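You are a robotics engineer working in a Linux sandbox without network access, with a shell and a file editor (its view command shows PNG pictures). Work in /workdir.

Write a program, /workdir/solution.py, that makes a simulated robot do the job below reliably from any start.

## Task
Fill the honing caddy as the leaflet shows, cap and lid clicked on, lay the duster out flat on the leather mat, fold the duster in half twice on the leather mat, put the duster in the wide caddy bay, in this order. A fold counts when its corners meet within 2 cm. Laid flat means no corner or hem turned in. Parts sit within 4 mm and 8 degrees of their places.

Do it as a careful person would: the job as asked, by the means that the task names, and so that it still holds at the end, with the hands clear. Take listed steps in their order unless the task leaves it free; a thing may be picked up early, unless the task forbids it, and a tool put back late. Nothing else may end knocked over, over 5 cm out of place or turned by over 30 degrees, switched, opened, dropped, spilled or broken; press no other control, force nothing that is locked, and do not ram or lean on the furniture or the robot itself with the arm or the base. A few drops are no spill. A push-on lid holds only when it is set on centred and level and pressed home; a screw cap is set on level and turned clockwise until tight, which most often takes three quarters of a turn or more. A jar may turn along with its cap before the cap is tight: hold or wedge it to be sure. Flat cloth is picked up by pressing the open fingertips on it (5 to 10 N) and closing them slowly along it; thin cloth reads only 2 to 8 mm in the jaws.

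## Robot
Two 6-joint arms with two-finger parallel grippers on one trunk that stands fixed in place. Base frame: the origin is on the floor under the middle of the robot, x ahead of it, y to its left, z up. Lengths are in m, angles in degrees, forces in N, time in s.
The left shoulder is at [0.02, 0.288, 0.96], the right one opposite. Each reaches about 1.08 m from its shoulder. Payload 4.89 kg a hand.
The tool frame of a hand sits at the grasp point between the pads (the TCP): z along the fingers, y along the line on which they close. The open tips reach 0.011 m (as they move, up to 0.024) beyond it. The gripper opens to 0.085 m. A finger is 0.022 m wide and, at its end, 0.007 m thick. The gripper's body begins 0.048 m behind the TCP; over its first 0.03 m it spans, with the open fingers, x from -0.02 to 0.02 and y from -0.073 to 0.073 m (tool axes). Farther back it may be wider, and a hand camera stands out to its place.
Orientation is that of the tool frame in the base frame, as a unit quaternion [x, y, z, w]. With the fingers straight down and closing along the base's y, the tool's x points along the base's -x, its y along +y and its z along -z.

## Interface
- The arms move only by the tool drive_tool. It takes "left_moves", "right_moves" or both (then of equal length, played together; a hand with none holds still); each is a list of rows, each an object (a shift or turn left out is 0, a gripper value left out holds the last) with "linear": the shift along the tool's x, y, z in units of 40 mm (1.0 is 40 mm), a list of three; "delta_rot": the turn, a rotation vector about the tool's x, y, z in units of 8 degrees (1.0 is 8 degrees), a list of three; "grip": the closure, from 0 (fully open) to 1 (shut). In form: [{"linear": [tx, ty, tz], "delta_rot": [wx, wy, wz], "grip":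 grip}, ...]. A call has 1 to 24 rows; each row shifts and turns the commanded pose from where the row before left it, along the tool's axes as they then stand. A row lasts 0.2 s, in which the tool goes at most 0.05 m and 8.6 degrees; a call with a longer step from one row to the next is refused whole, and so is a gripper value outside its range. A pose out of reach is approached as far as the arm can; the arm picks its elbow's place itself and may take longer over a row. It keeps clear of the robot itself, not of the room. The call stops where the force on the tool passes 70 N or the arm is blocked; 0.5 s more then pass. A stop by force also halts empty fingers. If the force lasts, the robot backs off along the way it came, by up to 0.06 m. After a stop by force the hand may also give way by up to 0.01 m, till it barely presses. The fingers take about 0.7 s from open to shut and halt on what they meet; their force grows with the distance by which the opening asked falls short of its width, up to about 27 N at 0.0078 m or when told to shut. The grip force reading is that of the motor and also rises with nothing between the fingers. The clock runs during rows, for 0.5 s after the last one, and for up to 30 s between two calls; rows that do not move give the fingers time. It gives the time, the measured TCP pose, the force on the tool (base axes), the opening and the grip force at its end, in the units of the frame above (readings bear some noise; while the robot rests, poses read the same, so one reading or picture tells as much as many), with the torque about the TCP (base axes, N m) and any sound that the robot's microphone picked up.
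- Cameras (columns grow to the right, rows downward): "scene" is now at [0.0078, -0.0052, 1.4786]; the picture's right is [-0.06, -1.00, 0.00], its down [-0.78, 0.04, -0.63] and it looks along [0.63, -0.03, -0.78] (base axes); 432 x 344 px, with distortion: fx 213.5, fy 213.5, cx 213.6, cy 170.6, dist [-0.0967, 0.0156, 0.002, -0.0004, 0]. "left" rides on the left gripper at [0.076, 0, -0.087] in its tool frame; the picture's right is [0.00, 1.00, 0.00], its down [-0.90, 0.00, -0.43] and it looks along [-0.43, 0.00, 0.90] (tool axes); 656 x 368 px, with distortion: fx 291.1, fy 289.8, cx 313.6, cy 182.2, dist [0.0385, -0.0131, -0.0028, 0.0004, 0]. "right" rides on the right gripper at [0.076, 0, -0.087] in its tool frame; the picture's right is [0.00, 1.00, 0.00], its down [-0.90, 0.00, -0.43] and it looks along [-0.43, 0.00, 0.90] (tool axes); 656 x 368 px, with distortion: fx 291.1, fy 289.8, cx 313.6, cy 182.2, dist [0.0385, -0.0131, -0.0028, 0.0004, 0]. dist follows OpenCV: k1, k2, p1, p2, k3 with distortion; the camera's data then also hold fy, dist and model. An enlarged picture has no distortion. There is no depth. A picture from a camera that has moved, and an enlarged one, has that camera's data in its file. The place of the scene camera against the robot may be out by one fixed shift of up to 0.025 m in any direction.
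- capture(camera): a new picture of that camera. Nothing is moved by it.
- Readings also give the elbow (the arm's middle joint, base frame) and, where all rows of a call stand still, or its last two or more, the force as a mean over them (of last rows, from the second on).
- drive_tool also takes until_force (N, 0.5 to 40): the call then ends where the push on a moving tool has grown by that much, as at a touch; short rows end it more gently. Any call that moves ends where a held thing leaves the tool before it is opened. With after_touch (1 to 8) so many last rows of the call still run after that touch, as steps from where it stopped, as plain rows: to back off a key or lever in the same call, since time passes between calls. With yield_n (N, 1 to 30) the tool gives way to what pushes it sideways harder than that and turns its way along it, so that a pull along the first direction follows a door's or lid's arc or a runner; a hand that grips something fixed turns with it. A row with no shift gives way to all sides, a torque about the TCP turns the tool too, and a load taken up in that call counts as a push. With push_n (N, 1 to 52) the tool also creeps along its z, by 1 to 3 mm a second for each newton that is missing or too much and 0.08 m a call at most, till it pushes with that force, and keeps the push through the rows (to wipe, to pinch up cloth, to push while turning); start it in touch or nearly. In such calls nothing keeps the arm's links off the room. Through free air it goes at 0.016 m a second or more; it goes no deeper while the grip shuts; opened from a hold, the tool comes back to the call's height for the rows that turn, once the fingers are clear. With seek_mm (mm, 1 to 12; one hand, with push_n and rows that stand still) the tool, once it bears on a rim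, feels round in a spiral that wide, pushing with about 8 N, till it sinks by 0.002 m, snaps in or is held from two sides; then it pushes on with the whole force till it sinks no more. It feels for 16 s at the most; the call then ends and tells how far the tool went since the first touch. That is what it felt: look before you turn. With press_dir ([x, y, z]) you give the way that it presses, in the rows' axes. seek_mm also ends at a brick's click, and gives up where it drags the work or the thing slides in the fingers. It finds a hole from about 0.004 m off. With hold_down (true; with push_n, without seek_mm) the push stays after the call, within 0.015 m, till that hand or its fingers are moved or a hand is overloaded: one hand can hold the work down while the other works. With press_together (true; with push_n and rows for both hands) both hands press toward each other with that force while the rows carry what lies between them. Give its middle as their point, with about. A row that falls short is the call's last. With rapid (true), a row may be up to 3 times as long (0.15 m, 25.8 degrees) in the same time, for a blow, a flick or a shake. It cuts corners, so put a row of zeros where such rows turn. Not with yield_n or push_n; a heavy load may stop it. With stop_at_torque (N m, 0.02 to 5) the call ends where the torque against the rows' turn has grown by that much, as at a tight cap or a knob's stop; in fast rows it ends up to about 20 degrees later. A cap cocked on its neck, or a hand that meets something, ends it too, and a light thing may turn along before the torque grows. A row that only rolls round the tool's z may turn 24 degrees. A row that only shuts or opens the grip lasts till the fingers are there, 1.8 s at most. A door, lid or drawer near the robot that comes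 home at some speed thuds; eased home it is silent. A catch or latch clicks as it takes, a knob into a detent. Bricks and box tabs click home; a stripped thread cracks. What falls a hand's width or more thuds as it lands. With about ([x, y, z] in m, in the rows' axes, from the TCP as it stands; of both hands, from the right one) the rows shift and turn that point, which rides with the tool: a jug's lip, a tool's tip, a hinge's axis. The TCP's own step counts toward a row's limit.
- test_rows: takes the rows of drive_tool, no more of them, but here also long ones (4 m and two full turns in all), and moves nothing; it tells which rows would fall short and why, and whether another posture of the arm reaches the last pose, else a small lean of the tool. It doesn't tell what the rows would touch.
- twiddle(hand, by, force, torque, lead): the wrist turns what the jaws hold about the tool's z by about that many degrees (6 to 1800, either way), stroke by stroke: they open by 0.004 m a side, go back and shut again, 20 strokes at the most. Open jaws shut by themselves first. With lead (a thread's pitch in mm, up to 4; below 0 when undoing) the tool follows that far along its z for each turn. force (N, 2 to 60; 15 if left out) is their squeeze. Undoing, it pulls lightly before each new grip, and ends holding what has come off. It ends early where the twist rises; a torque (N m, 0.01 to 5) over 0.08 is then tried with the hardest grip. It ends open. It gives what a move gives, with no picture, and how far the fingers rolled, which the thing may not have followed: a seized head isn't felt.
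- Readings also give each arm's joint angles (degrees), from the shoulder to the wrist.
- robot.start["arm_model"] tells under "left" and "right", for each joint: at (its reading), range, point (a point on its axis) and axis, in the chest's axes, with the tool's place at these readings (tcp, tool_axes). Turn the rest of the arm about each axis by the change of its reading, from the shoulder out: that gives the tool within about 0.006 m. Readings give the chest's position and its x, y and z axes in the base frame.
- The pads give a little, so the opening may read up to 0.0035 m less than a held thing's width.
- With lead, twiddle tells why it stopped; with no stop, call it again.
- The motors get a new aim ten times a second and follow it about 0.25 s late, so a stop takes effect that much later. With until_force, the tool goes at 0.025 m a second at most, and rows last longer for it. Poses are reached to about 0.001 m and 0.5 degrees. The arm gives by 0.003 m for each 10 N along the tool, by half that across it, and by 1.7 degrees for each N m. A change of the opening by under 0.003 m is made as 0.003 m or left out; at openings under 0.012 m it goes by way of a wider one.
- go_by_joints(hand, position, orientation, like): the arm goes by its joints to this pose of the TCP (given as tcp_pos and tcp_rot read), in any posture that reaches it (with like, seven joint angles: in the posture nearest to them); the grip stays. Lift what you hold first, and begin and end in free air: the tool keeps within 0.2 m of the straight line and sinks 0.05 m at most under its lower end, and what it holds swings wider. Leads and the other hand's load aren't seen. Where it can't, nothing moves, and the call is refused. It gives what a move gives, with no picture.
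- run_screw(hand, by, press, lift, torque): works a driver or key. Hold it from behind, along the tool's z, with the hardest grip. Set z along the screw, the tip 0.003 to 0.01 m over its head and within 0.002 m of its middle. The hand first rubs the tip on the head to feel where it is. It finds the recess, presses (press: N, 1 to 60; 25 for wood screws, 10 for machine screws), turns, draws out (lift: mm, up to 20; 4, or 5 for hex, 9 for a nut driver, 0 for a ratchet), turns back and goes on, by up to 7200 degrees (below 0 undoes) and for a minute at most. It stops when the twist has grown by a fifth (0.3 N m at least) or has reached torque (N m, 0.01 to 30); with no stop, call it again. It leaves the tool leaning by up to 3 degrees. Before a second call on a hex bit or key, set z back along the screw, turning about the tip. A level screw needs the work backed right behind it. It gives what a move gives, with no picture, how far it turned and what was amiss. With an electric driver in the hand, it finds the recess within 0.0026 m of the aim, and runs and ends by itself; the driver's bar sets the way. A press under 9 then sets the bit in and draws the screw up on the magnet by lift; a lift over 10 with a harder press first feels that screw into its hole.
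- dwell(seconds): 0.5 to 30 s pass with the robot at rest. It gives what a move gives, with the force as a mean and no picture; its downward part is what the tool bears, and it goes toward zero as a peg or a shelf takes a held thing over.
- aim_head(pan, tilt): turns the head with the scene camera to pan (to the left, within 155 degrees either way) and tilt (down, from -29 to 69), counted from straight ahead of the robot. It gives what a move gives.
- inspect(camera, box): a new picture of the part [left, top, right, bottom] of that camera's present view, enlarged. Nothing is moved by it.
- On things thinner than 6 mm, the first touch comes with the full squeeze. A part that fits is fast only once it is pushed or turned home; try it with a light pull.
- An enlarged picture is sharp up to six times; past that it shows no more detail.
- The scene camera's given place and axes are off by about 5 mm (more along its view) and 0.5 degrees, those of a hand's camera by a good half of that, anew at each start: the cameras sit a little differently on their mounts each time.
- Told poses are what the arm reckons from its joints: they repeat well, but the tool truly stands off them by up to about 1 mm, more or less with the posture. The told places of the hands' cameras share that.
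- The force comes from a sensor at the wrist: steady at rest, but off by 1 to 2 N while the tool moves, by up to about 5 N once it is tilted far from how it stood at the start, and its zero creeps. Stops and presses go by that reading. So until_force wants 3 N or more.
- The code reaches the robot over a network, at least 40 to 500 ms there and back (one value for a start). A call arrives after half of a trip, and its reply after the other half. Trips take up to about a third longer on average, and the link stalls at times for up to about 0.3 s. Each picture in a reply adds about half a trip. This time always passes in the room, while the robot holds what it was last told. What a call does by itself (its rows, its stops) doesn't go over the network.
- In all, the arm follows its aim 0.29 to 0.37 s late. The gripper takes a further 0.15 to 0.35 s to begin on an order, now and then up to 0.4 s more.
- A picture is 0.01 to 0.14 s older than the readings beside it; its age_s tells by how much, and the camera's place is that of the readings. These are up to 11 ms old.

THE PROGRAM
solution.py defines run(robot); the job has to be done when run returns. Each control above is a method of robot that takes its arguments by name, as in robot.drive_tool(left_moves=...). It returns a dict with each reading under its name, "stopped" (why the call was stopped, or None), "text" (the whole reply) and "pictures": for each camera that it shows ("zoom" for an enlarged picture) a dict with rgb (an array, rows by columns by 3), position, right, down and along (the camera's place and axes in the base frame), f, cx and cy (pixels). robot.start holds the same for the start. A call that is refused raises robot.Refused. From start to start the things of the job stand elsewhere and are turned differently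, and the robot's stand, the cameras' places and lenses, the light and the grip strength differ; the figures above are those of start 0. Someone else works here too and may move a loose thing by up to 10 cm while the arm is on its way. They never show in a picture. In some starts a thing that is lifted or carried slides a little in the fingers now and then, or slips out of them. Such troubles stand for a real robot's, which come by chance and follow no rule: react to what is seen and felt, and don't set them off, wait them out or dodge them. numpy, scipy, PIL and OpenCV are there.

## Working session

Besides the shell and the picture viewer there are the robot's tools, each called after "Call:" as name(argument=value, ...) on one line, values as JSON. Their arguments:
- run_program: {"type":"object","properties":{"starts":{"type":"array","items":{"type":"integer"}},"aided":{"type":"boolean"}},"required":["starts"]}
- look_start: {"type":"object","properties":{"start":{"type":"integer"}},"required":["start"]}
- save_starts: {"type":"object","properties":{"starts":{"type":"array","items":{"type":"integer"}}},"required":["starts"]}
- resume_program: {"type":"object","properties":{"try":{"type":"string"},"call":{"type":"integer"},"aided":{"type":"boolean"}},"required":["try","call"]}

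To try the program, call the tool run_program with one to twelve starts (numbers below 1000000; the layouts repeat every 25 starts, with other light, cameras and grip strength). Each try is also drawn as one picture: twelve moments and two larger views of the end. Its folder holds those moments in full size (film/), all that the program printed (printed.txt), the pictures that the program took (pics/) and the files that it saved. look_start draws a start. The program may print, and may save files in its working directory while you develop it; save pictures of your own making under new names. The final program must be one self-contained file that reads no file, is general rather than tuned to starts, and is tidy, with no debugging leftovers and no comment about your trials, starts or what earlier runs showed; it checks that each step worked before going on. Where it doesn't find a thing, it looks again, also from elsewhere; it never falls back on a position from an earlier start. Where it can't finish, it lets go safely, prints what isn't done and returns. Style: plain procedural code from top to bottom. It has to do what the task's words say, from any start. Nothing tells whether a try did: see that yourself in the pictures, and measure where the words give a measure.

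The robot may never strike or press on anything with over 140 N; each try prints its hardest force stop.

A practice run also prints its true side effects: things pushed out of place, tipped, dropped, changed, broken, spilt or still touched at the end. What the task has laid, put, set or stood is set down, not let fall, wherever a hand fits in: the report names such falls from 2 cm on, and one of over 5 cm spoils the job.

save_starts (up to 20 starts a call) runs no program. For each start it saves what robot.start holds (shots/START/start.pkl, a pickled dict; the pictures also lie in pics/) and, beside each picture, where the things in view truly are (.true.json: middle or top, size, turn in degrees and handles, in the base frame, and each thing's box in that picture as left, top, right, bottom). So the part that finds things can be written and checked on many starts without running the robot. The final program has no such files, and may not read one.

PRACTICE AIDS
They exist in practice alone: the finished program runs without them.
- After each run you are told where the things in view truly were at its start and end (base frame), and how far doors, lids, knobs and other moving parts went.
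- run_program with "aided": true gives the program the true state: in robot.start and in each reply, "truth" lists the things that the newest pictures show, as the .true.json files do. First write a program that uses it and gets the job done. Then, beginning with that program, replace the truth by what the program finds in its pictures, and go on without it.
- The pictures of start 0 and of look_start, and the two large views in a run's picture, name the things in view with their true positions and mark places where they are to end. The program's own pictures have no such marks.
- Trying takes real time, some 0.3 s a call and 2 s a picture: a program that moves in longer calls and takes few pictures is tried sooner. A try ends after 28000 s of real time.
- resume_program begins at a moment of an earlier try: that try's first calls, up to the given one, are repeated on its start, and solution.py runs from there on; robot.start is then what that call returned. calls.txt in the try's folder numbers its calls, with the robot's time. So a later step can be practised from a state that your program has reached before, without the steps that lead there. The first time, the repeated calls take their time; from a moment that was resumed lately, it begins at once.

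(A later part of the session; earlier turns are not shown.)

```bash
cd /workdir; cat src/a_kin.py src/b_move.py src/c_cam.py
```

```text
import functools
import itertools

import cv2
import numpy as np
from scipy import ndimage, optimize, spatial
from scipy.spatial.transform import Rotation

UP = np.array([0.0, 0.0, 1.0])
MIRROR = np.diag([1.0, -1.0, 1.0, 1.0])


# ---------------------------------------------------------------- geometry

def unit(v):
    v = np.asarray(v, float)
    return v / np.maximum(np.linalg.norm(v, axis=-1, keepdims=True), 1e-12)


def norm(v):
    return np.linalg.norm(v, axis=-1)


def wrap(degrees, period=360.0):
    return (degrees + period / 2) % period - period / 2


def heading(degrees):
    return np.array([np.cos(np.radians(degrees)), np.sin(np.radians(degrees)), 0.0])


def bearing(v):
    return float(np.degrees(np.arctan2(v[1], v[0])))


def pose(place=(0, 0, 0), axes=np.eye(3)):
    T = np.eye(4)
    T[:3, :3], T[:3, 3] = axes, place
    return T


def turn(axis, degrees):
    return Rotation.from_rotvec(unit(axis) * np.radians(degrees)).as_matrix()


def inverse(T):
    return pose(-T[:3, :3].T @ T[:3, 3], T[:3, :3].T)


def apply(T, points):
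    return np.asarray(points, float) @ T[:3, :3].T + T[:3, 3]


def shifted(T, by):
    return pose(T[:3, 3] + by, T[:3, :3])


def turn_between(A, B):
    """The rotation vector, in degrees and in A's axes, that takes pose A to pose B."""
    return np.degrees(Rotation.from_matrix(A[:3, :3].T @ B[:3, :3]).as_rotvec())


def blend(A, B, share):
    spin = Rotation.from_rotvec(np.radians(turn_between(A, B)) * share).as_matrix()
    return pose(A[:3, 3] + share * (B[:3, 3] - A[:3, 3]), A[:3, :3] @ spin)


def tool_axes(z, x):
    """Tool axes with the fingers along z and the camera on the side nearest to x."""
    z = unit(z)
    y = unit(np.cross(z, x))
    return np.column_stack([np.cross(y, z), y, z])


# ---------------------------------------------------------------- the arms

ARM_BASE = np.array([0.06, -0.42, 0.96])
UPPER_ARM, FOREARM, WRIST_SIDE, WRIST_LINK, HAND_LENGTH = 0.425, 0.392, 0.134, 0.1, 0.242
JOINT_LOW = np.array([-170, -95, 5, -66, 15, -172])
JOINT_HIGH = np.array([170, 112, 160, 270, 165, 172])


def solve_arm(hand, T, spare=3.0):
    """The six joint angles for a tool pose, or None where it is out of reach."""
    if hand == "left":
        T = MIRROR @ T @ MIRROR
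    z = T[:3, 2]
    wrist = T[:3, 3] - HAND_LENGTH * z - ARM_BASE
    span = np.hypot(wrist[0], wrist[1])
    if span < WRIST_SIDE + 0.05:
        return None
    pan = np.arctan2(wrist[1], wrist[0]) - np.arcsin(WRIST_SIDE / span)
    out, side = np.array([np.cos(pan), np.sin(pan), 0]), np.array([-np.sin(pan), np.cos(pan), 0])
    pitch = np.arctan2(-z @ out, -z[2])
    link = np.cos(pitch) * out - np.sin(pitch) * UP
    knuckle = wrist - WRIST_LINK * link
    a, b = knuckle @ out, knuckle[2]
    cosine = (a * a + b * b - UPPER_ARM ** 2 - FOREARM ** 2) / (2 * UPPER_ARM * FOREARM)
    if abs(cosine) > 1:
        return None
    bend = np.arccos(cosine)
    lift = np.arctan2(a, b) - np.arctan2(FOREARM * np.sin(bend), UPPER_ARM + FOREARM * cosine)
    roll = np.arctan2(link @ T[:3, 1], -link @ T[:3, 0])
    joints = np.degrees([pan, lift, bend, lift + bend - pitch, np.arccos(np.clip(z @ side, -1, 1)), roll])
    if np.any(joints < JOINT_LOW + spare) or np.any(joints > JOINT_HIGH - spare):
        return None
    return joints


def place_arm(hand, joints):
    """The tool pose for six joint angles, and balls (x, y, z, radius) that fill the arm's links."""
    pan, lift, bend, nod, swing, roll = np.radians(joints)
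    out, side = np.array([np.cos(pan), np.sin(pan), 0]), np.array([-np.sin(pan), np.cos(pan), 0])
    pitch = lift + bend - nod
    link, below = np.cos(pitch) * out - np.sin(pitch) * UP, -np.sin(pitch) * out - np.cos(pitch) * UP
    elbow = UPPER_ARM * (np.sin(lift) * out + np.cos(lift) * UP)
    cuff = elbow + FOREARM * (np.sin(lift + bend) * out + np.cos(lift + bend) * UP)
    knuckle = cuff + WRIST_SIDE * side
    wrist = knuckle + WRIST_LINK * link
    z = np.cos(swing) * side + np.sin(swing) * below
    across = np.sin(swing) * side - np.cos(swing) * below
    x, y = np.sin(roll) * across - np.cos(roll) * link, np.cos(roll) * across + np.sin(roll) * link
    T = pose(ARM_BASE + wrist + HAND_LENGTH * z, np.column_stack([x, y, z]))
    links = [(elbow + 0.16 * side, elbow, 0.07, 3), (elbow, cuff, 0.05, 8), (cuff - 0.025 * side, knuckle, 0.05, 6),
             (knuckle - 0.025 * link, wrist, 0.05, 5), (wrist - 0.025 * z, wrist + 0.07 * z, 0.048, 4)]
    balls = np.vstack([np.column_stack([ARM_BASE + a + np.arange(n)[:, None] / (n - 1) * (b - a), np.full(n, radius)])
                       for a, b, radius, n in links])
    if hand == "left":
        return MIRROR @ T @ MIRROR, balls * [1, -1, 1, 1]
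    return T, balls


def tip_reach(opening):
    """How far the fingertips stand beyond the TCP at this opening."""
    return np.sqrt(0.0571 ** 2 - (opening / 2 - 0.0054) ** 2) - 0.0327


@functools.lru_cache(maxsize=None)
def gripper_balls(opening):
    """Balls (x, y, z, radius) that outline the gripper and its camera, in the tool frame."""
    half, tip = 500 * opening, 1000 * tip_reach(opening)
    finger = [(x, half + y, tip - z, 0) for x in (-11, -4, 4, 11) for y in (0.5, 7) for z in (0.5, 9, 18, 27, 36)]
    finger += [(x, half + 12.5, tip - z, 0) for x in (-7, 0, 7) for z in (8, 17, 26, 35)]
    joint, heel, crank = (half + 7, tip - 43), (half + 25, tip - 50), (55 + half / 5, -64 - half / 2)
    for a, b, width, n in ((joint, heel, 9, 3), (joint, (13, -77), 13, 6), (heel, crank, 8, 6)):
        finger += [(x, y, z, 6.5) for y, z in np.linspace(a, b, n) for x in (-width, 0, width)]
    body = [(0, y, z, 16) for y, z in ((-12, -63), (12, -63), (-26, -80), (0, -80), (26, -80), (-44, -78), (44, -78))]
    body += [(0, 0, -122, 40), (0, 0, -148, 40), (81, 0, -99, 21), (54, 0, -113, 9)]
    return np.vstack([finger, np.array(finger) * [1, -1, 1, 1], body]) / 1000


def moved_balls(T, balls):
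    return np.column_stack([apply(T, balls[:, :3]), balls[:, 3]])


def block(T, low, high, is_round=False):
    """A solid: the box between two corners in frame T, or the upright cylinder that fits into it."""
    low, high = np.array(low, float), np.array(high, float)
    return inverse(T @ pose((low + high) / 2)), (high - low) / 2, is_round


def stack_solids(solids):
    return tuple(np.array(column) for column in zip(*solids))


def distances(solids, points):
    """How far each point is from the nearest solid; below zero inside."""
    frames, halves, is_round = solids
    q = np.abs(points @ frames[:, :3, :3].transpose(0, 2, 1) + frames[:, None, :3, 3])
    q[is_round, :, 0] = np.hypot(q[is_round, :, 0], q[is_round, :, 1])
    q[is_round, :, 1] = 0
    q -= halves[:, None]
    return (norm(np.maximum(q, 0)) + np.minimum(q.max(-1), 0)).min(0)


def distance_to(solids, balls):
    return float((distances(solids, balls[:, :3]) - balls[:, 3]).min())


def distance_between(balls, others):
    return float((spatial.distance.cdist(balls[:, :3], others[:, :3]) - balls[:, 3:] - others[:, 3]).min())


# ---------------------------------------------------------------- moving

def note(job, reply):
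    job["now"] = reply
    job["heard"].append(reply["text"].lower())
    return reply


def tcp(job, hand):
    now = job["now"]
    return pose(now[hand + "_tcp_pos"], Rotation.from_quat(now[hand + "_tcp_rot"]).as_matrix())


def gap(job, hand):
    return job["now"][hand + "_finger_gap"]


def force(job, hand):
    return np.array(job["now"][hand + "_contact_force"])


def closure(opening):
    return float(np.clip(1 - opening / 0.085, 0, 1))


def row_between(A, B):
    return {"linear": (A[:3, :3].T @ (B[:3, 3] - A[:3, 3]) / 0.04).tolist(),
            "delta_rot": (turn_between(A, B) / 8).tolist()}


def drive(job, paths, step=0.04, spin=8.0, openings=None, rest=0, **options):
    """Takes each hand through its list of poses in straight lines; tells why it stopped early."""
    last = {hand: tcp(job, hand) for hand in paths}
    rows = {hand: [] for hand in paths}
    for goals in zip(*paths.values()):
        goals = dict(zip(paths, goals))
        count = int(max(1, *(np.ceil(max(norm(T[:3, 3] - last[hand][:3, 3]) / step,
                                         norm(turn_between(last[hand], T)) / spin))
                             for hand, T in goals.items())))
        for hand, T in goals.items():
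            stops = [blend(last[hand], T, k / count) for k in range(count + 1)]
            rows[hand] += [row_between(A, B) for A, B in zip(stops, stops[1:])]
        last = goals
    for hand in paths:
        rows[hand] += [{"linear": [0, 0, 0]} for _ in range(rest)]
        if openings and hand in openings:
            rows[hand][0]["grip"] = closure(openings[hand])
    for first in range(0, len(rows[hand]), 24):
        moves = {hand + "_moves": rows[hand][first:first + 24] for hand in paths}
        reply = note(job, job["robot"].drive_tool(**moves, **options))
        if reply["stopped"]:
            return reply["stopped"]
    return None


def grip(job, hand, opening):
    note(job, job["robot"].drive_tool(**{hand + "_moves": [{"grip": closure(opening)}, {"linear": [0, 0, 0]}]}))
    return gap(job, hand)


def joints_of(job, hand):
    return np.delete(np.array(job["now"][hand + "_joint angles"], float), 2)


def other(hand):
    return "left" if hand == "right" else "right"


def arm_balls(hand, joints, opening):
    T, links = place_arm(hand, joints)
    return np.vstack([links, moved_balls(T, gripper_balls(round(opening, 3)))])


def sweep(stops):
    """Joint angles in small steps through a list of postures."""
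    legs = [np.linspace(a, b, 2 + int(np.max(np.abs(b - a) / [2.5, 2.5, 5, 6, 6, 8])))[1:] for a, b in zip(stops, stops[1:])]
    return np.vstack(legs)


def find_route(job, hand, goal, opening, solids, load=None):
    """Tool poses that lead to the goal clear of the room, the things and the other arm, or None."""
    here, there = joints_of(job, hand), solve_arm(hand, goal, spare=0)
    if there is None:
        return None
    mate = arm_balls(other(hand), joints_of(job, other(hand)), gap(job, other(hand)))
    mate = mate[mate[:, 3] > 0.005]

    def room(joints):
        balls = arm_balls(hand, joints, opening)
        if load is not None:
            balls = np.vstack([balls, moved_balls(place_arm(hand, joints)[0], load)])
        return min(distance_to(solids, balls), distance_between(balls[::2], mate) - 0.01)

    def raised(joints, by):
        return joints - by * np.array([0, 1.3, -0.6, 0.7, 0, 0])

    ends = min(room(here), room(there))
    best, best_path = min(0.002, ends - 0.002), None
    for first, last in sorted(itertools.product((0, 3, 7, 13, 21), repeat=2), key=sum):
        path = sweep([here, raised(here, first), raised(there, last), there])
        if np.any(path < JOINT_LOW - 3) or np.any(path > JOINT_HIGH + 3):
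            continue
        least = np.inf
        for joints in path[np.argsort(np.arange(len(path)) % 4, kind="stable")]:
            least = min(least, room(joints))
            if least <= best:
                break
        if least > best:
            best, best_path = least, path
        if best > min(0.02, ends - 0.002) and best_path is not None:
            break
    if best_path is None:
        return None
    return [place_arm(hand, joints)[0] for joints in best_path[:-1]] + [goal]


def thinned(start, path, step, spin):
    """The path redrawn as poses that lie one full row apart."""
    path = [start] + path
    lengths = [max(norm(B[:3, 3] - A[:3, 3]) / step, norm(turn_between(A, B)) / spin, 1e-6) for A, B in zip(path, path[1:])]
    marks = np.concatenate([[0], np.cumsum(lengths)])
    places = np.interp(np.linspace(0, marks[-1], int(marks[-1]) + 2)[1:-1], marks, np.arange(len(path)))
    return [blend(path[int(k)], path[int(k) + 1], k % 1) for k in places] + [path[-1]]


def travel(job, hand, goal, opening=None, load=None, ignore=(), rest=1):
    """Takes a hand through free air to the goal; tells whether it got there."""
    width = gap(job, hand) if opening is None else opening
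    path = find_route(job, hand, goal, width, obstacles(job, ignore), load)
    if path is None:
        return False
    pace = 1.0 if load is not None else 1.8
    path = thinned(tcp(job, hand), path, 0.046 * pace, 8.0 * pace)
    drive(job, {hand: path}, step=0.049 * pace, spin=8.5 * pace, rest=rest, rapid=pace > 1,
          openings=None if opening is None else {hand: opening})
    return norm(tcp(job, hand)[:3, 3] - goal[:3, 3]) < 0.008 and norm(turn_between(tcp(job, hand), goal)) < 4


# ---------------------------------------------------------------- cameras

CAMERA_MOUNT = pose([0.0762, 0, -0.0866], np.array([[0, 1, 0], [-0.9028, 0, -0.43], [-0.43, 0, 0.9028]]).T)
FINGER_MARK = np.array([0.011, 0.0468, 0.008])


def told_camera_pose(picture):
    axes = np.column_stack([picture["right"], picture["down"], picture["along"]])
    return pose(picture["position"], Rotation.from_matrix(axes).as_matrix())


def project(view, points):
    q = apply(inverse(view["pose"]), points)
    return q[..., :2] / np.maximum(q[..., 2:], 1e-3) * view["f"] + view["centre"]


def rays(view, pixels):
    flat = (np.asarray(pixels, float) - view["centre"]) / view["f"]
    return unit(np.concatenate([flat, np.ones_like(flat[..., :1])], -1)) @ view["pose"][:3, :3].T


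def on_level(view, pixels, height):
    eye, way = view["pose"][:3, 3], rays(view, pixels)
    return eye + way * (height - eye[2]) / np.minimum(way[..., 2:], -1e-3)


def look(job, camera, points=None, margin=1.1):
    """An undistorted picture, enlarged to just hold the given points."""
    lens = job["robot"].start["pictures"][camera]
    size = np.array(lens["rgb"].shape[1::-1])
    middle, half = size / 2, size / 2
    if points is not None:
        told = job["head"] if camera == "scene" else tcp(job, camera) @ CAMERA_MOUNT
        whole = {"pose": told @ job["mount error"][camera], "f": lens["f"], "centre": (lens["cx"], lens["cy"])}
        pixels = np.clip(project(whole, points), 0, size)
        half = half * np.clip(margin * np.max(np.ptp(pixels, axis=0) / size), 1 / 6, 1)
        middle = np.clip((pixels.min(0) + pixels.max(0)) / 2, half, size - half)
    box = np.round([*(middle - half), *(middle + half)]).astype(int).tolist()
    picture = job["robot"].inspect(camera=camera, box=box)["pictures"]["zoom"]
    told = told_camera_pose(picture)
    if camera not in job["paint"]:
        job["paint"][camera] = bench_paint(picture["rgb"])
    return {"camera": camera, "rgb": picture["rgb"].astype(np.float32), "paint": job["paint"][camera],
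            "f": picture["f"], "centre": np.array([picture["cx"], picture["cy"]]),
            "told": told, "pose": told @ job["mount error"][camera],
            "hands": {hand: (tcp(job, hand), gap(job, hand)) for hand in ("left", "right")}}


def box_corners(middle, half):
    return np.array(middle) + np.array(half) * np.array(list(itertools.product((-1, 1), repeat=3)))


def viewing_pose(points, sight, distance, camera_side):
    """The tool pose whose camera sees the points along this line of sight, as clear of the fingers as may be."""
    eye, axes = np.mean(points, axis=0) - distance * unit(sight), tool_axes(sight, camera_side)
    seen = (points - eye) @ axes
    axes = axes @ turn([0, 1, 0], np.clip(np.degrees(np.arctan2(seen[:, 0], seen[:, 2])).max() - 4, 16, 30))
    return pose(eye - axes @ CAMERA_MOUNT[:3, 3], axes)


def go_and_look(job, hand, points, distance, sight=-UP, camera_side=None):
    """A picture of the points, taken from as near to the wished line of sight as the arm gets."""
    target, solids = np.mean(points, axis=0), obstacles(job)
    outward = unit((target - ARM_BASE * [1, 1 if hand == "right" else -1, 1]) * [1, 1, 0])
    camera_side = -job["bench"][:3, 1] if camera_side is None else camera_side
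    for lean, swing in itertools.product((0, 0.12, 0.25, 0.4, 0.6, 0.8, 1.1, 1.5), (0, 30, -30, 60)):
        T = viewing_pose(points, unit(sight) + lean * turn(UP, swing) @ outward, distance, camera_side)
        joints = solve_arm(hand, T, spare=10)
        if joints is not None and distance_to(solids, arm_balls(hand, joints, 0.085)) > 0.02:
            if travel(job, hand, T, opening=0.085, rest=2):
                return look(job, hand, points)
    return None
```

```bash
cd /workdir; cat src/e_things.py src/g_survey.py src/h_plan.py
```

```text
# ---------------------------------------------------------------- the things (sizes in mm)

def bar(x, y, low, high):
    return np.array(list(itertools.product((-x, x), (-y, y), (low, high)))) / 1000


def bevelled(x, y, high, edge=0.9):
    return np.vstack([bar(x - a, y - b, c, high - c) for a, b, c in edge * (1 - np.eye(3))])


def lathe(*rings):
    return np.array([radius * heading(angle) + z * UP for radius, z in rings for angle in range(0, 360, 8)]) / 1000


def shape(kind, pieces, solids):
    """Pieces are convex, coloured and meant for seeing; solids (half x, half y, low, high, round) for keeping clear."""
    solids = [(x / 1000, y / 1000, low / 1000, high / 1000, is_round) for x, y, low, high, is_round in solids]
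    hull = np.vstack([1000 * (lathe((x, low), (x, high)) if is_round else bar(x, y, low, high))
                      for x, y, low, high, is_round in solids])
    return {"kind": kind, "pieces": pieces, "solids": solids, "hull": hull, "round": solids[0][4],
            "height": hull[:, 2].max(), "middle": hull[:, 2].max() / 2 * UP, "span": norm(np.ptp(hull, axis=0))}


GRADES = {"coarse": "grey", "medium": "orange", "fine": "white"}
SHAPES = {
    "mat": shape("mat", [(bar(153, 153, 0, 3), "leather")], [(153, 153, 0, 3, False)]),
    "caddy": shape("caddy", [(bar(175, 105, 0, 30), "wood")], [(175, 105, 0, 30, False)]),
    **{grade + " bench stone": shape("bench stone", [(bevelled(50, 7, 42), colour)], [(50, 7, 0, 42, False)])
       for grade, colour in GRADES.items()},
    **{grade + " slip stone": shape("slip stone", [(bevelled(6.5, 6.5, 75), colour)], [(6.5, 6.5, 0, 75, False)])
       for grade, colour in GRADES.items()},
    "brush": shape("brush", [(bevelled(6.5, 6.5, 75), "green"), (lathe((6.3, 88), (7, 108)), "yellow")],
                   [(6.5, 6.5, 0, 108, False)]),
    "bottle": shape("bottle", [(lathe((22, 0), (22, 60), (7.7, 76)), "yellow white"),
                               (lathe((5.2, 80), (5.2, 91), (2.2, 100)), "white")],
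                    [(22, 22, 0, 62, True), (15, 15, 62, 70, True), (8, 8, 70, 80, True), (5, 5, 80, 100, True)]),
    "pot": shape("pot", [(lathe((21, 0), (22, 1), (22, 39), (19.3, 47.5)), "steel label paste"),
                         (lathe((18, 47.5)), "paste"), (lathe((22.2, 22.5), (22.2, 38.5)), "label")],
                 [(22, 22, 0, 39, True), (20.4, 20.4, 39, 47.5, True)]),
    "cap": shape("cap", [(lathe((9, 0), (9, 21), (7, 28)), "red")], [(9, 9, 0, 28, True)]),
    "lid": shape("lid", [(lathe((23.5, 0), (23.5, 11), (22, 13)), "blue")], [(23.5, 23.5, 0, 13, True)]),
}

# Where each part belongs, in the leaflet's order: what takes it, and the place of its foot there.
SEATS = {
    "coarse bench stone": ("caddy", (97.4, -24.1, 8)),
    "medium bench stone": ("caddy", (97.4, -55.1, 8)),
    "fine bench stone": ("caddy", (97.4, -86.1, 8)),
    "fine slip stone": ("caddy", (116.5, 16.9, 8)),
    "medium slip stone": ("caddy", (79.5, 16.9, 8)),
    "coarse slip stone": ("caddy", (42.5, 16.9, 8)),
    "brush": ("caddy", (153.5, 16.9, 8)),
    "pot": ("caddy", (130.3, 70.8, 8)),
    "bottle": ("caddy", (56.8, 70.8, 8)),
    "lid": ("pot", (0, 0, 40.5)),
    "cap": ("bottle", (0, 0, 79.5)),
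}
DOTS = np.array([(42.5, 34, 30), (79.5, 34, 30), (116.5, 34, 30),
                 (161.4, -24.1, 30), (161.4, -55.1, 30), (161.4, -86.1, 30)]) / 1000
BENCH_HEIGHT = 0.74

# The workplace, from the middle of the mat: along the bench, toward the wall, up (m).
BENCH_TOP = ((-0.213, -0.363, -0.1), (1.3, 0.26, 0))
FREE_TOP = ((-0.22, -0.37, 0), (0.88, 0.25, 0))
FURNITURE = [BENCH_TOP, ((-1, 0.27, -1), (2, 0.5, 1.5)), ((-1, 0.22, 0.45), (2, 0.5, 0.58)),
             ((0.17, 0.01, -0.1), (0.62, 0.26, 0.015)),
             ((0.17, 0.04, 0), (1.3, 0.26, 0.07)), ((0.17, 0.075, 0), (1.3, 0.26, 0.14)),
             ((0.17, 0.11, 0), (1.3, 0.26, 0.21)), ((0.17, 0.145, 0), (1.3, 0.26, 0.28)),
             ((0.755, -0.245, 0), (0.815, -0.085, 0.022)), ((0.88, -0.3, 0), (1.3, 0.26, 0.35))]


def solids_of(name, T):
    return [block(T, (-x, -y, low), (x, y, high), is_round) for x, y, low, high, is_round in SHAPES[name]["solids"]]


def things_as_solids(job, ignore=()):
    return [solid for name, T in job["things"].items() if name not in ignore for solid in solids_of(name, T)]


def obstacles(job, ignore=()):
    room = [block(job["bench"], low, high) for low, high in FURNITURE]
    return stack_solids(room + things_as_solids(job, ignore) + ([] if "duster" in ignore else job["heap"]))


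def within(T, box, points, spare=0.0):
    q = apply(inverse(T), points)[..., :2]
    return np.all((q > np.array(box[0][:2]) - spare) & (q < np.array(box[1][:2]) + spare), axis=-1)


def resting(name, axes, spot):
    """The pose of a thing with these axes that lies on the spot with its middle above it."""
    middle, low = axes @ SHAPES[name]["middle"], (SHAPES[name]["hull"] @ axes[2]).min()
    return pose(np.array(spot) - [middle[0], middle[1], low], axes)


def ways_to_lie(name):
    """The ways a thing can lie on a level top, the usual one first."""
    upright, over, side, end = np.eye(3), turn([1, 0, 0], 180), turn([1, 0, 0], 90), turn([0, 1, 0], 90)
    return {"bench stone": [upright, side, end], "slip stone": [side, upright], "brush": [side, upright],
            "bottle": [upright, side], "pot": [upright, side], "cap": [upright, side],
            }.get(SHAPES[name]["kind"], [upright])


# ---------------------------------------------------------------- looking round

REST = {"left": pose((0.33, 0.36, 1.03), tool_axes(-UP, (-1, 0, 0))),
        "right": pose((0.45, -0.6, 1.05), tool_axes(-UP, (-1, 0, 0)))}


def set_bench(job, mat, toward):
    """The mat lies square on the bench, which runs from it toward this bearing."""
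    job["things"]["mat"] = job["bench"] = pose(mat[:3, 3], turn(UP, toward + wrap(bearing(mat[:, 0]) - toward, 90)))


def find_bench(job):
    """Finds the mat with the head's camera, and the side of it on which the caddy stands."""
    drive(job, {hand: [T] for hand, T in REST.items()})
    pan, tilt = job["now"]["head pan, tilt"]
    beside = np.array([(u, v, 0.02) for u in np.arange(0.18, 0.6, 0.01) for v in np.arange(-0.3, 0.05, 0.01)])
    for aside, down in ((0, 0), (20, 0), (-20, 0), (0, -15)):
        if aside or down:
            note(job, job["robot"].aim_head(pan=pan + aside, tilt=tilt + down))
        view = look(job, "scene")
        job["head"] = view["told"]
        mat = search(job, [view], "mat")
        if mat is not None:
            sides = [mat @ pose(axes=turn(UP, angle)) for angle in (0, 90, 180, 270)]
            wood = [sample(mask(view, "wood"), project(view, apply(side, beside))).mean() for side in sides]
            if max(wood) > 0.25:
                set_bench(job, mat, bearing(sides[np.argmax(wood)][:, 0]))
                return True
    return False


def survey(job, places=(0, 0.22, 0.45, 0.68), slant=0.2):
    """Pictures of the bench top from above."""
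    heap, bench = job["heap"], job["bench"]
    drive(job, {"right": [shifted(tcp(job, "right"), max(0.0, bench[2, 3] + 0.15 - tcp(job, "right")[2, 3]) * UP)]})
    job["heap"] = [block(bench, FREE_TOP[0], np.array(FREE_TOP[1]) + 0.11 * UP)]
    views = [go_and_look(job, "right", apply(bench, box_corners((u, -0.18, 0.02), (0.24, 0.22, 0.02))), 0.49,
                         slant * bench[:3, 1] - UP) for u in places]
    job["heap"] = heap
    return [view for view in views if view]


def move_caddy(job, caddy):
    """Notes a new pose of the caddy, and of all that sits in it."""
    move = caddy @ inverse(job["things"].setdefault("caddy", caddy))
    for name in ["caddy", *job["seated"]]:
        job["things"][name] = move @ job["things"][name]


def find_caddy(job, views):
    caddy = search(job, views, "caddy", hunch=job["things"].get("caddy"))
    if caddy is None:
        return False
    caddy, count = max((caddy_by_dots(job, view, caddy @ pose(axes=turn(UP, end)), [0.01, 0.01, 0, 0, 0, 2], 0.011)
                        for view in views for end in (0, 180)), key=lambda found: found[1])
    if count >= 3:
        move_caddy(job, caddy)
    return count >= 3


def cloth_patch(view):
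    """The largest patch of the duster's colour in the picture."""
    yellow = cv2.morphologyEx(mask(view, "yellow"), cv2.MORPH_OPEN, np.ones((3, 3)))
    patches, count = ndimage.label(cv2.morphologyEx(yellow, cv2.MORPH_CLOSE, np.ones((5, 5))))
    return ndimage.binary_fill_holes(patches == 1 + np.argmax(np.bincount(patches.ravel(), minlength=2)[1:]))


def note_heap(job, view):
    """Notes the room that the duster takes, strip by strip."""
    pixels = np.argwhere(cloth_patch(view))[::3, ::-1]
    points = apply(inverse(job["bench"]), on_level(view, pixels, job["bench"][2, 3] + 0.012))
    strips = [points[points[:, 1] // 0.03 == k] for k in np.unique(points[:, 1] // 0.03)]
    job["heap"] = [block(job["bench"], [*strip.min(0)[:2], 0], [*strip.max(0)[:2], 0.05]) for strip in strips]


def find_parts(job, views, fallen=()):
    """Looks for every part that isn't seated yet; those that may have fallen also in other ways and places."""
    loose = [name for name in SEATS if name not in job["seated"]]
    for name in loose:
        T, match, seen = fit(job, views, name, job["things"][name], LYING, 0.005) if name in job["things"] else (None, 0, 1)
        if match > 0.8:
            job["things"][name] = T
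        elif seen > 0.5:
            job["things"].pop(name, None)
    level = job["bench"][2, 3]
    for name in loose:
        if name not in job["things"]:
            T = None if name in fallen else search(job, views, name)
            if T is None:
                T = search(job, views, name, ways_to_lie(name), [level, level + 0.008, level + 0.03])
            if T is not None:
                job["things"][name] = T


def get_to_know(job):
    """Finds the bench, the caddy and the parts, and how the right hand's camera sits."""
    if not find_bench(job):
        return False
    along, back = job["bench"][:3, 0], job["bench"][:3, 1]
    for slant in (0.2, 0.35, 0.05):
        views = survey(job, slant=slant)
        if not find_caddy(job, views):
            continue
        dots = apply(job["things"]["caddy"], box_corners(DOTS.mean(0) + [-0.02, -0.015, 0], (0.075, 0.075, 0)))
        near = [go_and_look(job, "right", dots, 0.27, sight - UP, side)
                for sight, side in ((0.6 * back, -back), (0.6 * along, -along), (-0.1 * back, back - 0.3 * along))]
        error, caddy = calibrate(job, views, [view for view in near if view])
        job["mount error"]["right"], job["things"]["caddy"] = error, caddy
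        views = [dict(view, pose=view["told"] @ error) for view in views]
        rough = shifted(job["bench"], (caddy[2, 3] - job["bench"][2, 3]) * UP)
        rough = fit(job, views, "mat", rough, [0.03, 0.03, 0, 0, 0, 3], 0.05)[0]
        mat = search(job, views, "mat", levels=[caddy[2, 3]], hunch=rough)
        if mat is not None:
            set_bench(job, mat, bearing(along))
            note_heap(job, views[0])
            find_parts(job, views)
            if all(name in job["things"] for name in SEATS):
                return True
    return bool(job["heap"])


# ---------------------------------------------------------------- choosing grasps

TAKING_ROOM, LEAVING_ROOM = 0.012, 0.005


@functools.lru_cache(maxsize=None)
def grasps(name):
    """Ways to hold a part: the tool's pose in the part's frame, the width held and how awkward it is."""
    kind, found = SHAPES[name]["kind"], []

    def add(width, x, z, tilt, cost, frame=np.eye(4)):
        for roll in (0, 180):
            axes = turn([0, 1, 0], tilt) @ tool_axes(-UP, heading(roll))
            found.append((frame @ pose([x, 0, z], axes) @ pose((0.011 - tip_reach(width)) * UP), width, cost))

    for tilt in (0, 12, 22, 30, 37, 45, 52, 60, 70, 80, 90, 105, 120, 135):
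        corner = 0.011 * np.abs(heading(tilt)).sum()
        if kind == "bench stone" and tilt <= 60:
            for x in (0, 0.018, -0.018, 0.034):
                add(0.014, x, 0.0245 + corner, tilt, tilt / 30 + 50 * abs(x))
            if tilt == 45:
                add(0.042, 0.034, corner - 0.005, tilt, 5, pose(0.021 * UP, turn([1, 0, 0], 90)))
        elif kind in ("slip stone", "brush"):
            for z in (0.061, 0.048) if tilt < 90 else (0.04,):
                add(0.013, corner - 0.0045 if tilt > 25 else 0, z, tilt, abs(tilt - 45) / 20 + 60 * (0.061 - z) if tilt < 90 else tilt / 45)
        elif SHAPES[name]["round"] and tilt <= 70:
            width = 2 * SHAPES[name]["solids"][0][0]
            add(width, 0, {"bottle": 0.037, "pot": 0.0245, "cap": 0.004, "lid": 0.002}[kind] + corner, tilt, tilt / 20)
            if kind == "cap" and tilt == 45:
                add(width, corner - 0.007, 0.014, tilt, 5)
    return sorted(found, key=lambda grasp: grasp[2])


@functools.lru_cache(maxsize=None)
def symmetries(name):
    kind, middle = SHAPES[name]["kind"], SHAPES[name]["middle"]
    step = 5 if SHAPES[name]["round"] else 180 if kind == "bench stone" else 90
    return [pose(middle, turn(UP, spin) @ turn([1, 0, 0], flip)) @ pose(-middle)
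            for flip in ((0, 180) if "stone" in kind else (0,)) for spin in range(0, 360, step)]


def posture_cost(T, opening, solids, heap, limit=np.inf):
    """How ill the right arm stands with the tool at T; infinite where it can't get there from above."""
    joints = solve_arm("right", T)
    if joints is None or T[2, 2] > -0.15:
        return np.inf
    cost = max(0, 45 - joints[2]) / 12 + abs(joints[5]) / 200
    if cost >= limit or solve_arm("right", shifted(T, 0.06 * UP)) is None:
        return np.inf
    balls = arm_balls("right", joints, opening)
    room = distances(solids, balls[:, :3]) - 1.1 * balls[:, 3]
    if room.min() < 0.0008:
        return np.inf
    if heap is not None:
        cost += 200 * max(0.0, 0.015 - distance_to(heap, balls))
    return cost + 0.012 / (room[balls[:, 3] > 0].min() + 0.002)


def best_hold(job, name, T, grasp, spare, twist=0):
    """The cost of the easiest of the like ways to have this grasp on a part at T, and the part's pose for it.

    With a twist, the closing fingers turn the part by that much where it stands."""
    solids, heap = obstacles(job, [name, "duster"]), stack_solids(job["heap"]) if job["heap"] else None
    least, best = np.inf, T
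    for S in symmetries(name):
        turned = T @ S
        if twist:
            turned = nudged(turned, apply(turned @ grasp[0], 0.013 * UP), np.eye(3), np.array([0, 0, 0, 0, 0, twist]))
            if overlaps(job, name, turned, 0.001):
                continue
        cost = posture_cost(turned @ grasp[0], grasp[1] + spare, solids, heap, least)
        if cost < least:
            least, best = cost, turned
    return least, best


def takings(job, name, T, room=TAKING_ROOM):
    """The grasps with which a part can be taken where it lies: cost, grasp, the part's pose and the opening."""
    for twists in ((0,), (20, -20), (35, -35))[:3 if SHAPES[name]["kind"] == "bench stone" else 1]:
        found = []
        for grasp, twist in itertools.product(grasps(name), twists):
            if grasp[2] < min([option[0] for option in found], default=np.inf) + 2.5:
                spare = room + 0.0006 * abs(twist)
                cost, held = best_hold(job, name, T, grasp, spare, twist)
                found.append((cost + grasp[2], grasp, held, grasp[1] + spare))
        if min(option[0] for option in found) < 7:
            break
    return sorted([option for option in found if option[0] < np.inf], key=lambda option: option[0])


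def plan_carry(job, name, options, end):
    """The easiest of these ways to take a part that also sets it down at the end pose, or None."""
    best = None
    for taking, grasp, first, opening in options:
        if best is None or taking + 0.5 < best["cost"]:
            leaving, last = best_hold(job, name, end, grasp, LEAVING_ROOM)
            if taking + leaving < (best["cost"] if best else np.inf):
                best = {"cost": taking + leaving, "grasp": grasp[0], "width": grasp[1], "opening": opening, "from": first, "to": last}
    return best


def free_spots(job, name):
    """Roomy places on the bare bench or the mat, the handiest first."""
    grid = apply(job["bench"], [(u, v, 0) for u in np.arange(-0.1, 0.7, 0.02) for v in np.arange(-0.3, 0.09, 0.02)])
    high = distances(obstacles(job, [name]), grid + 0.06 * UP)
    low = distances(stack_solids(things_as_solids(job, [name, "mat"]) + job["heap"]), grid + 0.005 * UP)
    inset = 0.153 - np.abs(apply(inverse(job["things"]["mat"]), grid)[:, :2]).max(1)
    reach = norm((grid - ARM_BASE)[:, :2])
    costs = norm(grid - job["things"][name][:3, 3]) + 1.5 * reach + 8 * np.maximum(0.085 - low, 0)
    fit_for_it = (high > 0.05) & (low > 0.055) & (np.abs(inset) > 0.05) & (reach < 0.92)
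    chosen = []
    for spot in (grid + 0.003 * UP * (inset > 0)[:, None])[fit_for_it][np.argsort(costs[fit_for_it])]:
        if all(norm(spot - other_spot) > 0.07 for other_spot in chosen):
            chosen.append(spot)
    return chosen[:4]


def seat_of(job, name):
    holder, place = SEATS[name]
    return job["things"][holder] @ pose(np.array(place) / 1000)


def plan_aside(job, name):
    """A carry that sets a part down as it stands, on a free spot within easy reach."""
    options, axes = takings(job, name, job["things"][name]), job["things"][name][:3, :3]
    plans = (plan_carry(job, name, options, resting(name, axes, spot)) for spot in free_spots(job, name))
    return next(filter(None, plans), None)


def plan_step(job, name):
    """The next carry of a part, and whether it ends in the seat; if not, it ends where a new grasp will do."""
    options, seat = takings(job, name, job["things"][name]), seat_of(job, name)
    direct = plan_carry(job, name, options, seat)
    if not options or (direct and direct["cost"] < 11):
        return direct, True
    for spot, axes in itertools.product(free_spots(job, name), ways_to_lie(name)):
        detours = []
        for yaw in [0] if SHAPES[name]["round"] and axes[2, 2] > 0.9 else range(0, 360, 30):
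            halfway = resting(name, turn(UP, yaw) @ axes, spot)
            first = plan_carry(job, name, options, halfway)
            second = first and plan_carry(job, name, takings(job, name, halfway), seat)
            if second and (direct is None or second["cost"] < direct["cost"] - 3):
                detours.append((0.3 * first["cost"] + second["cost"], first))
        if detours:
            return min(detours, key=lambda detour: detour[0])[1], False
    return direct, True
```

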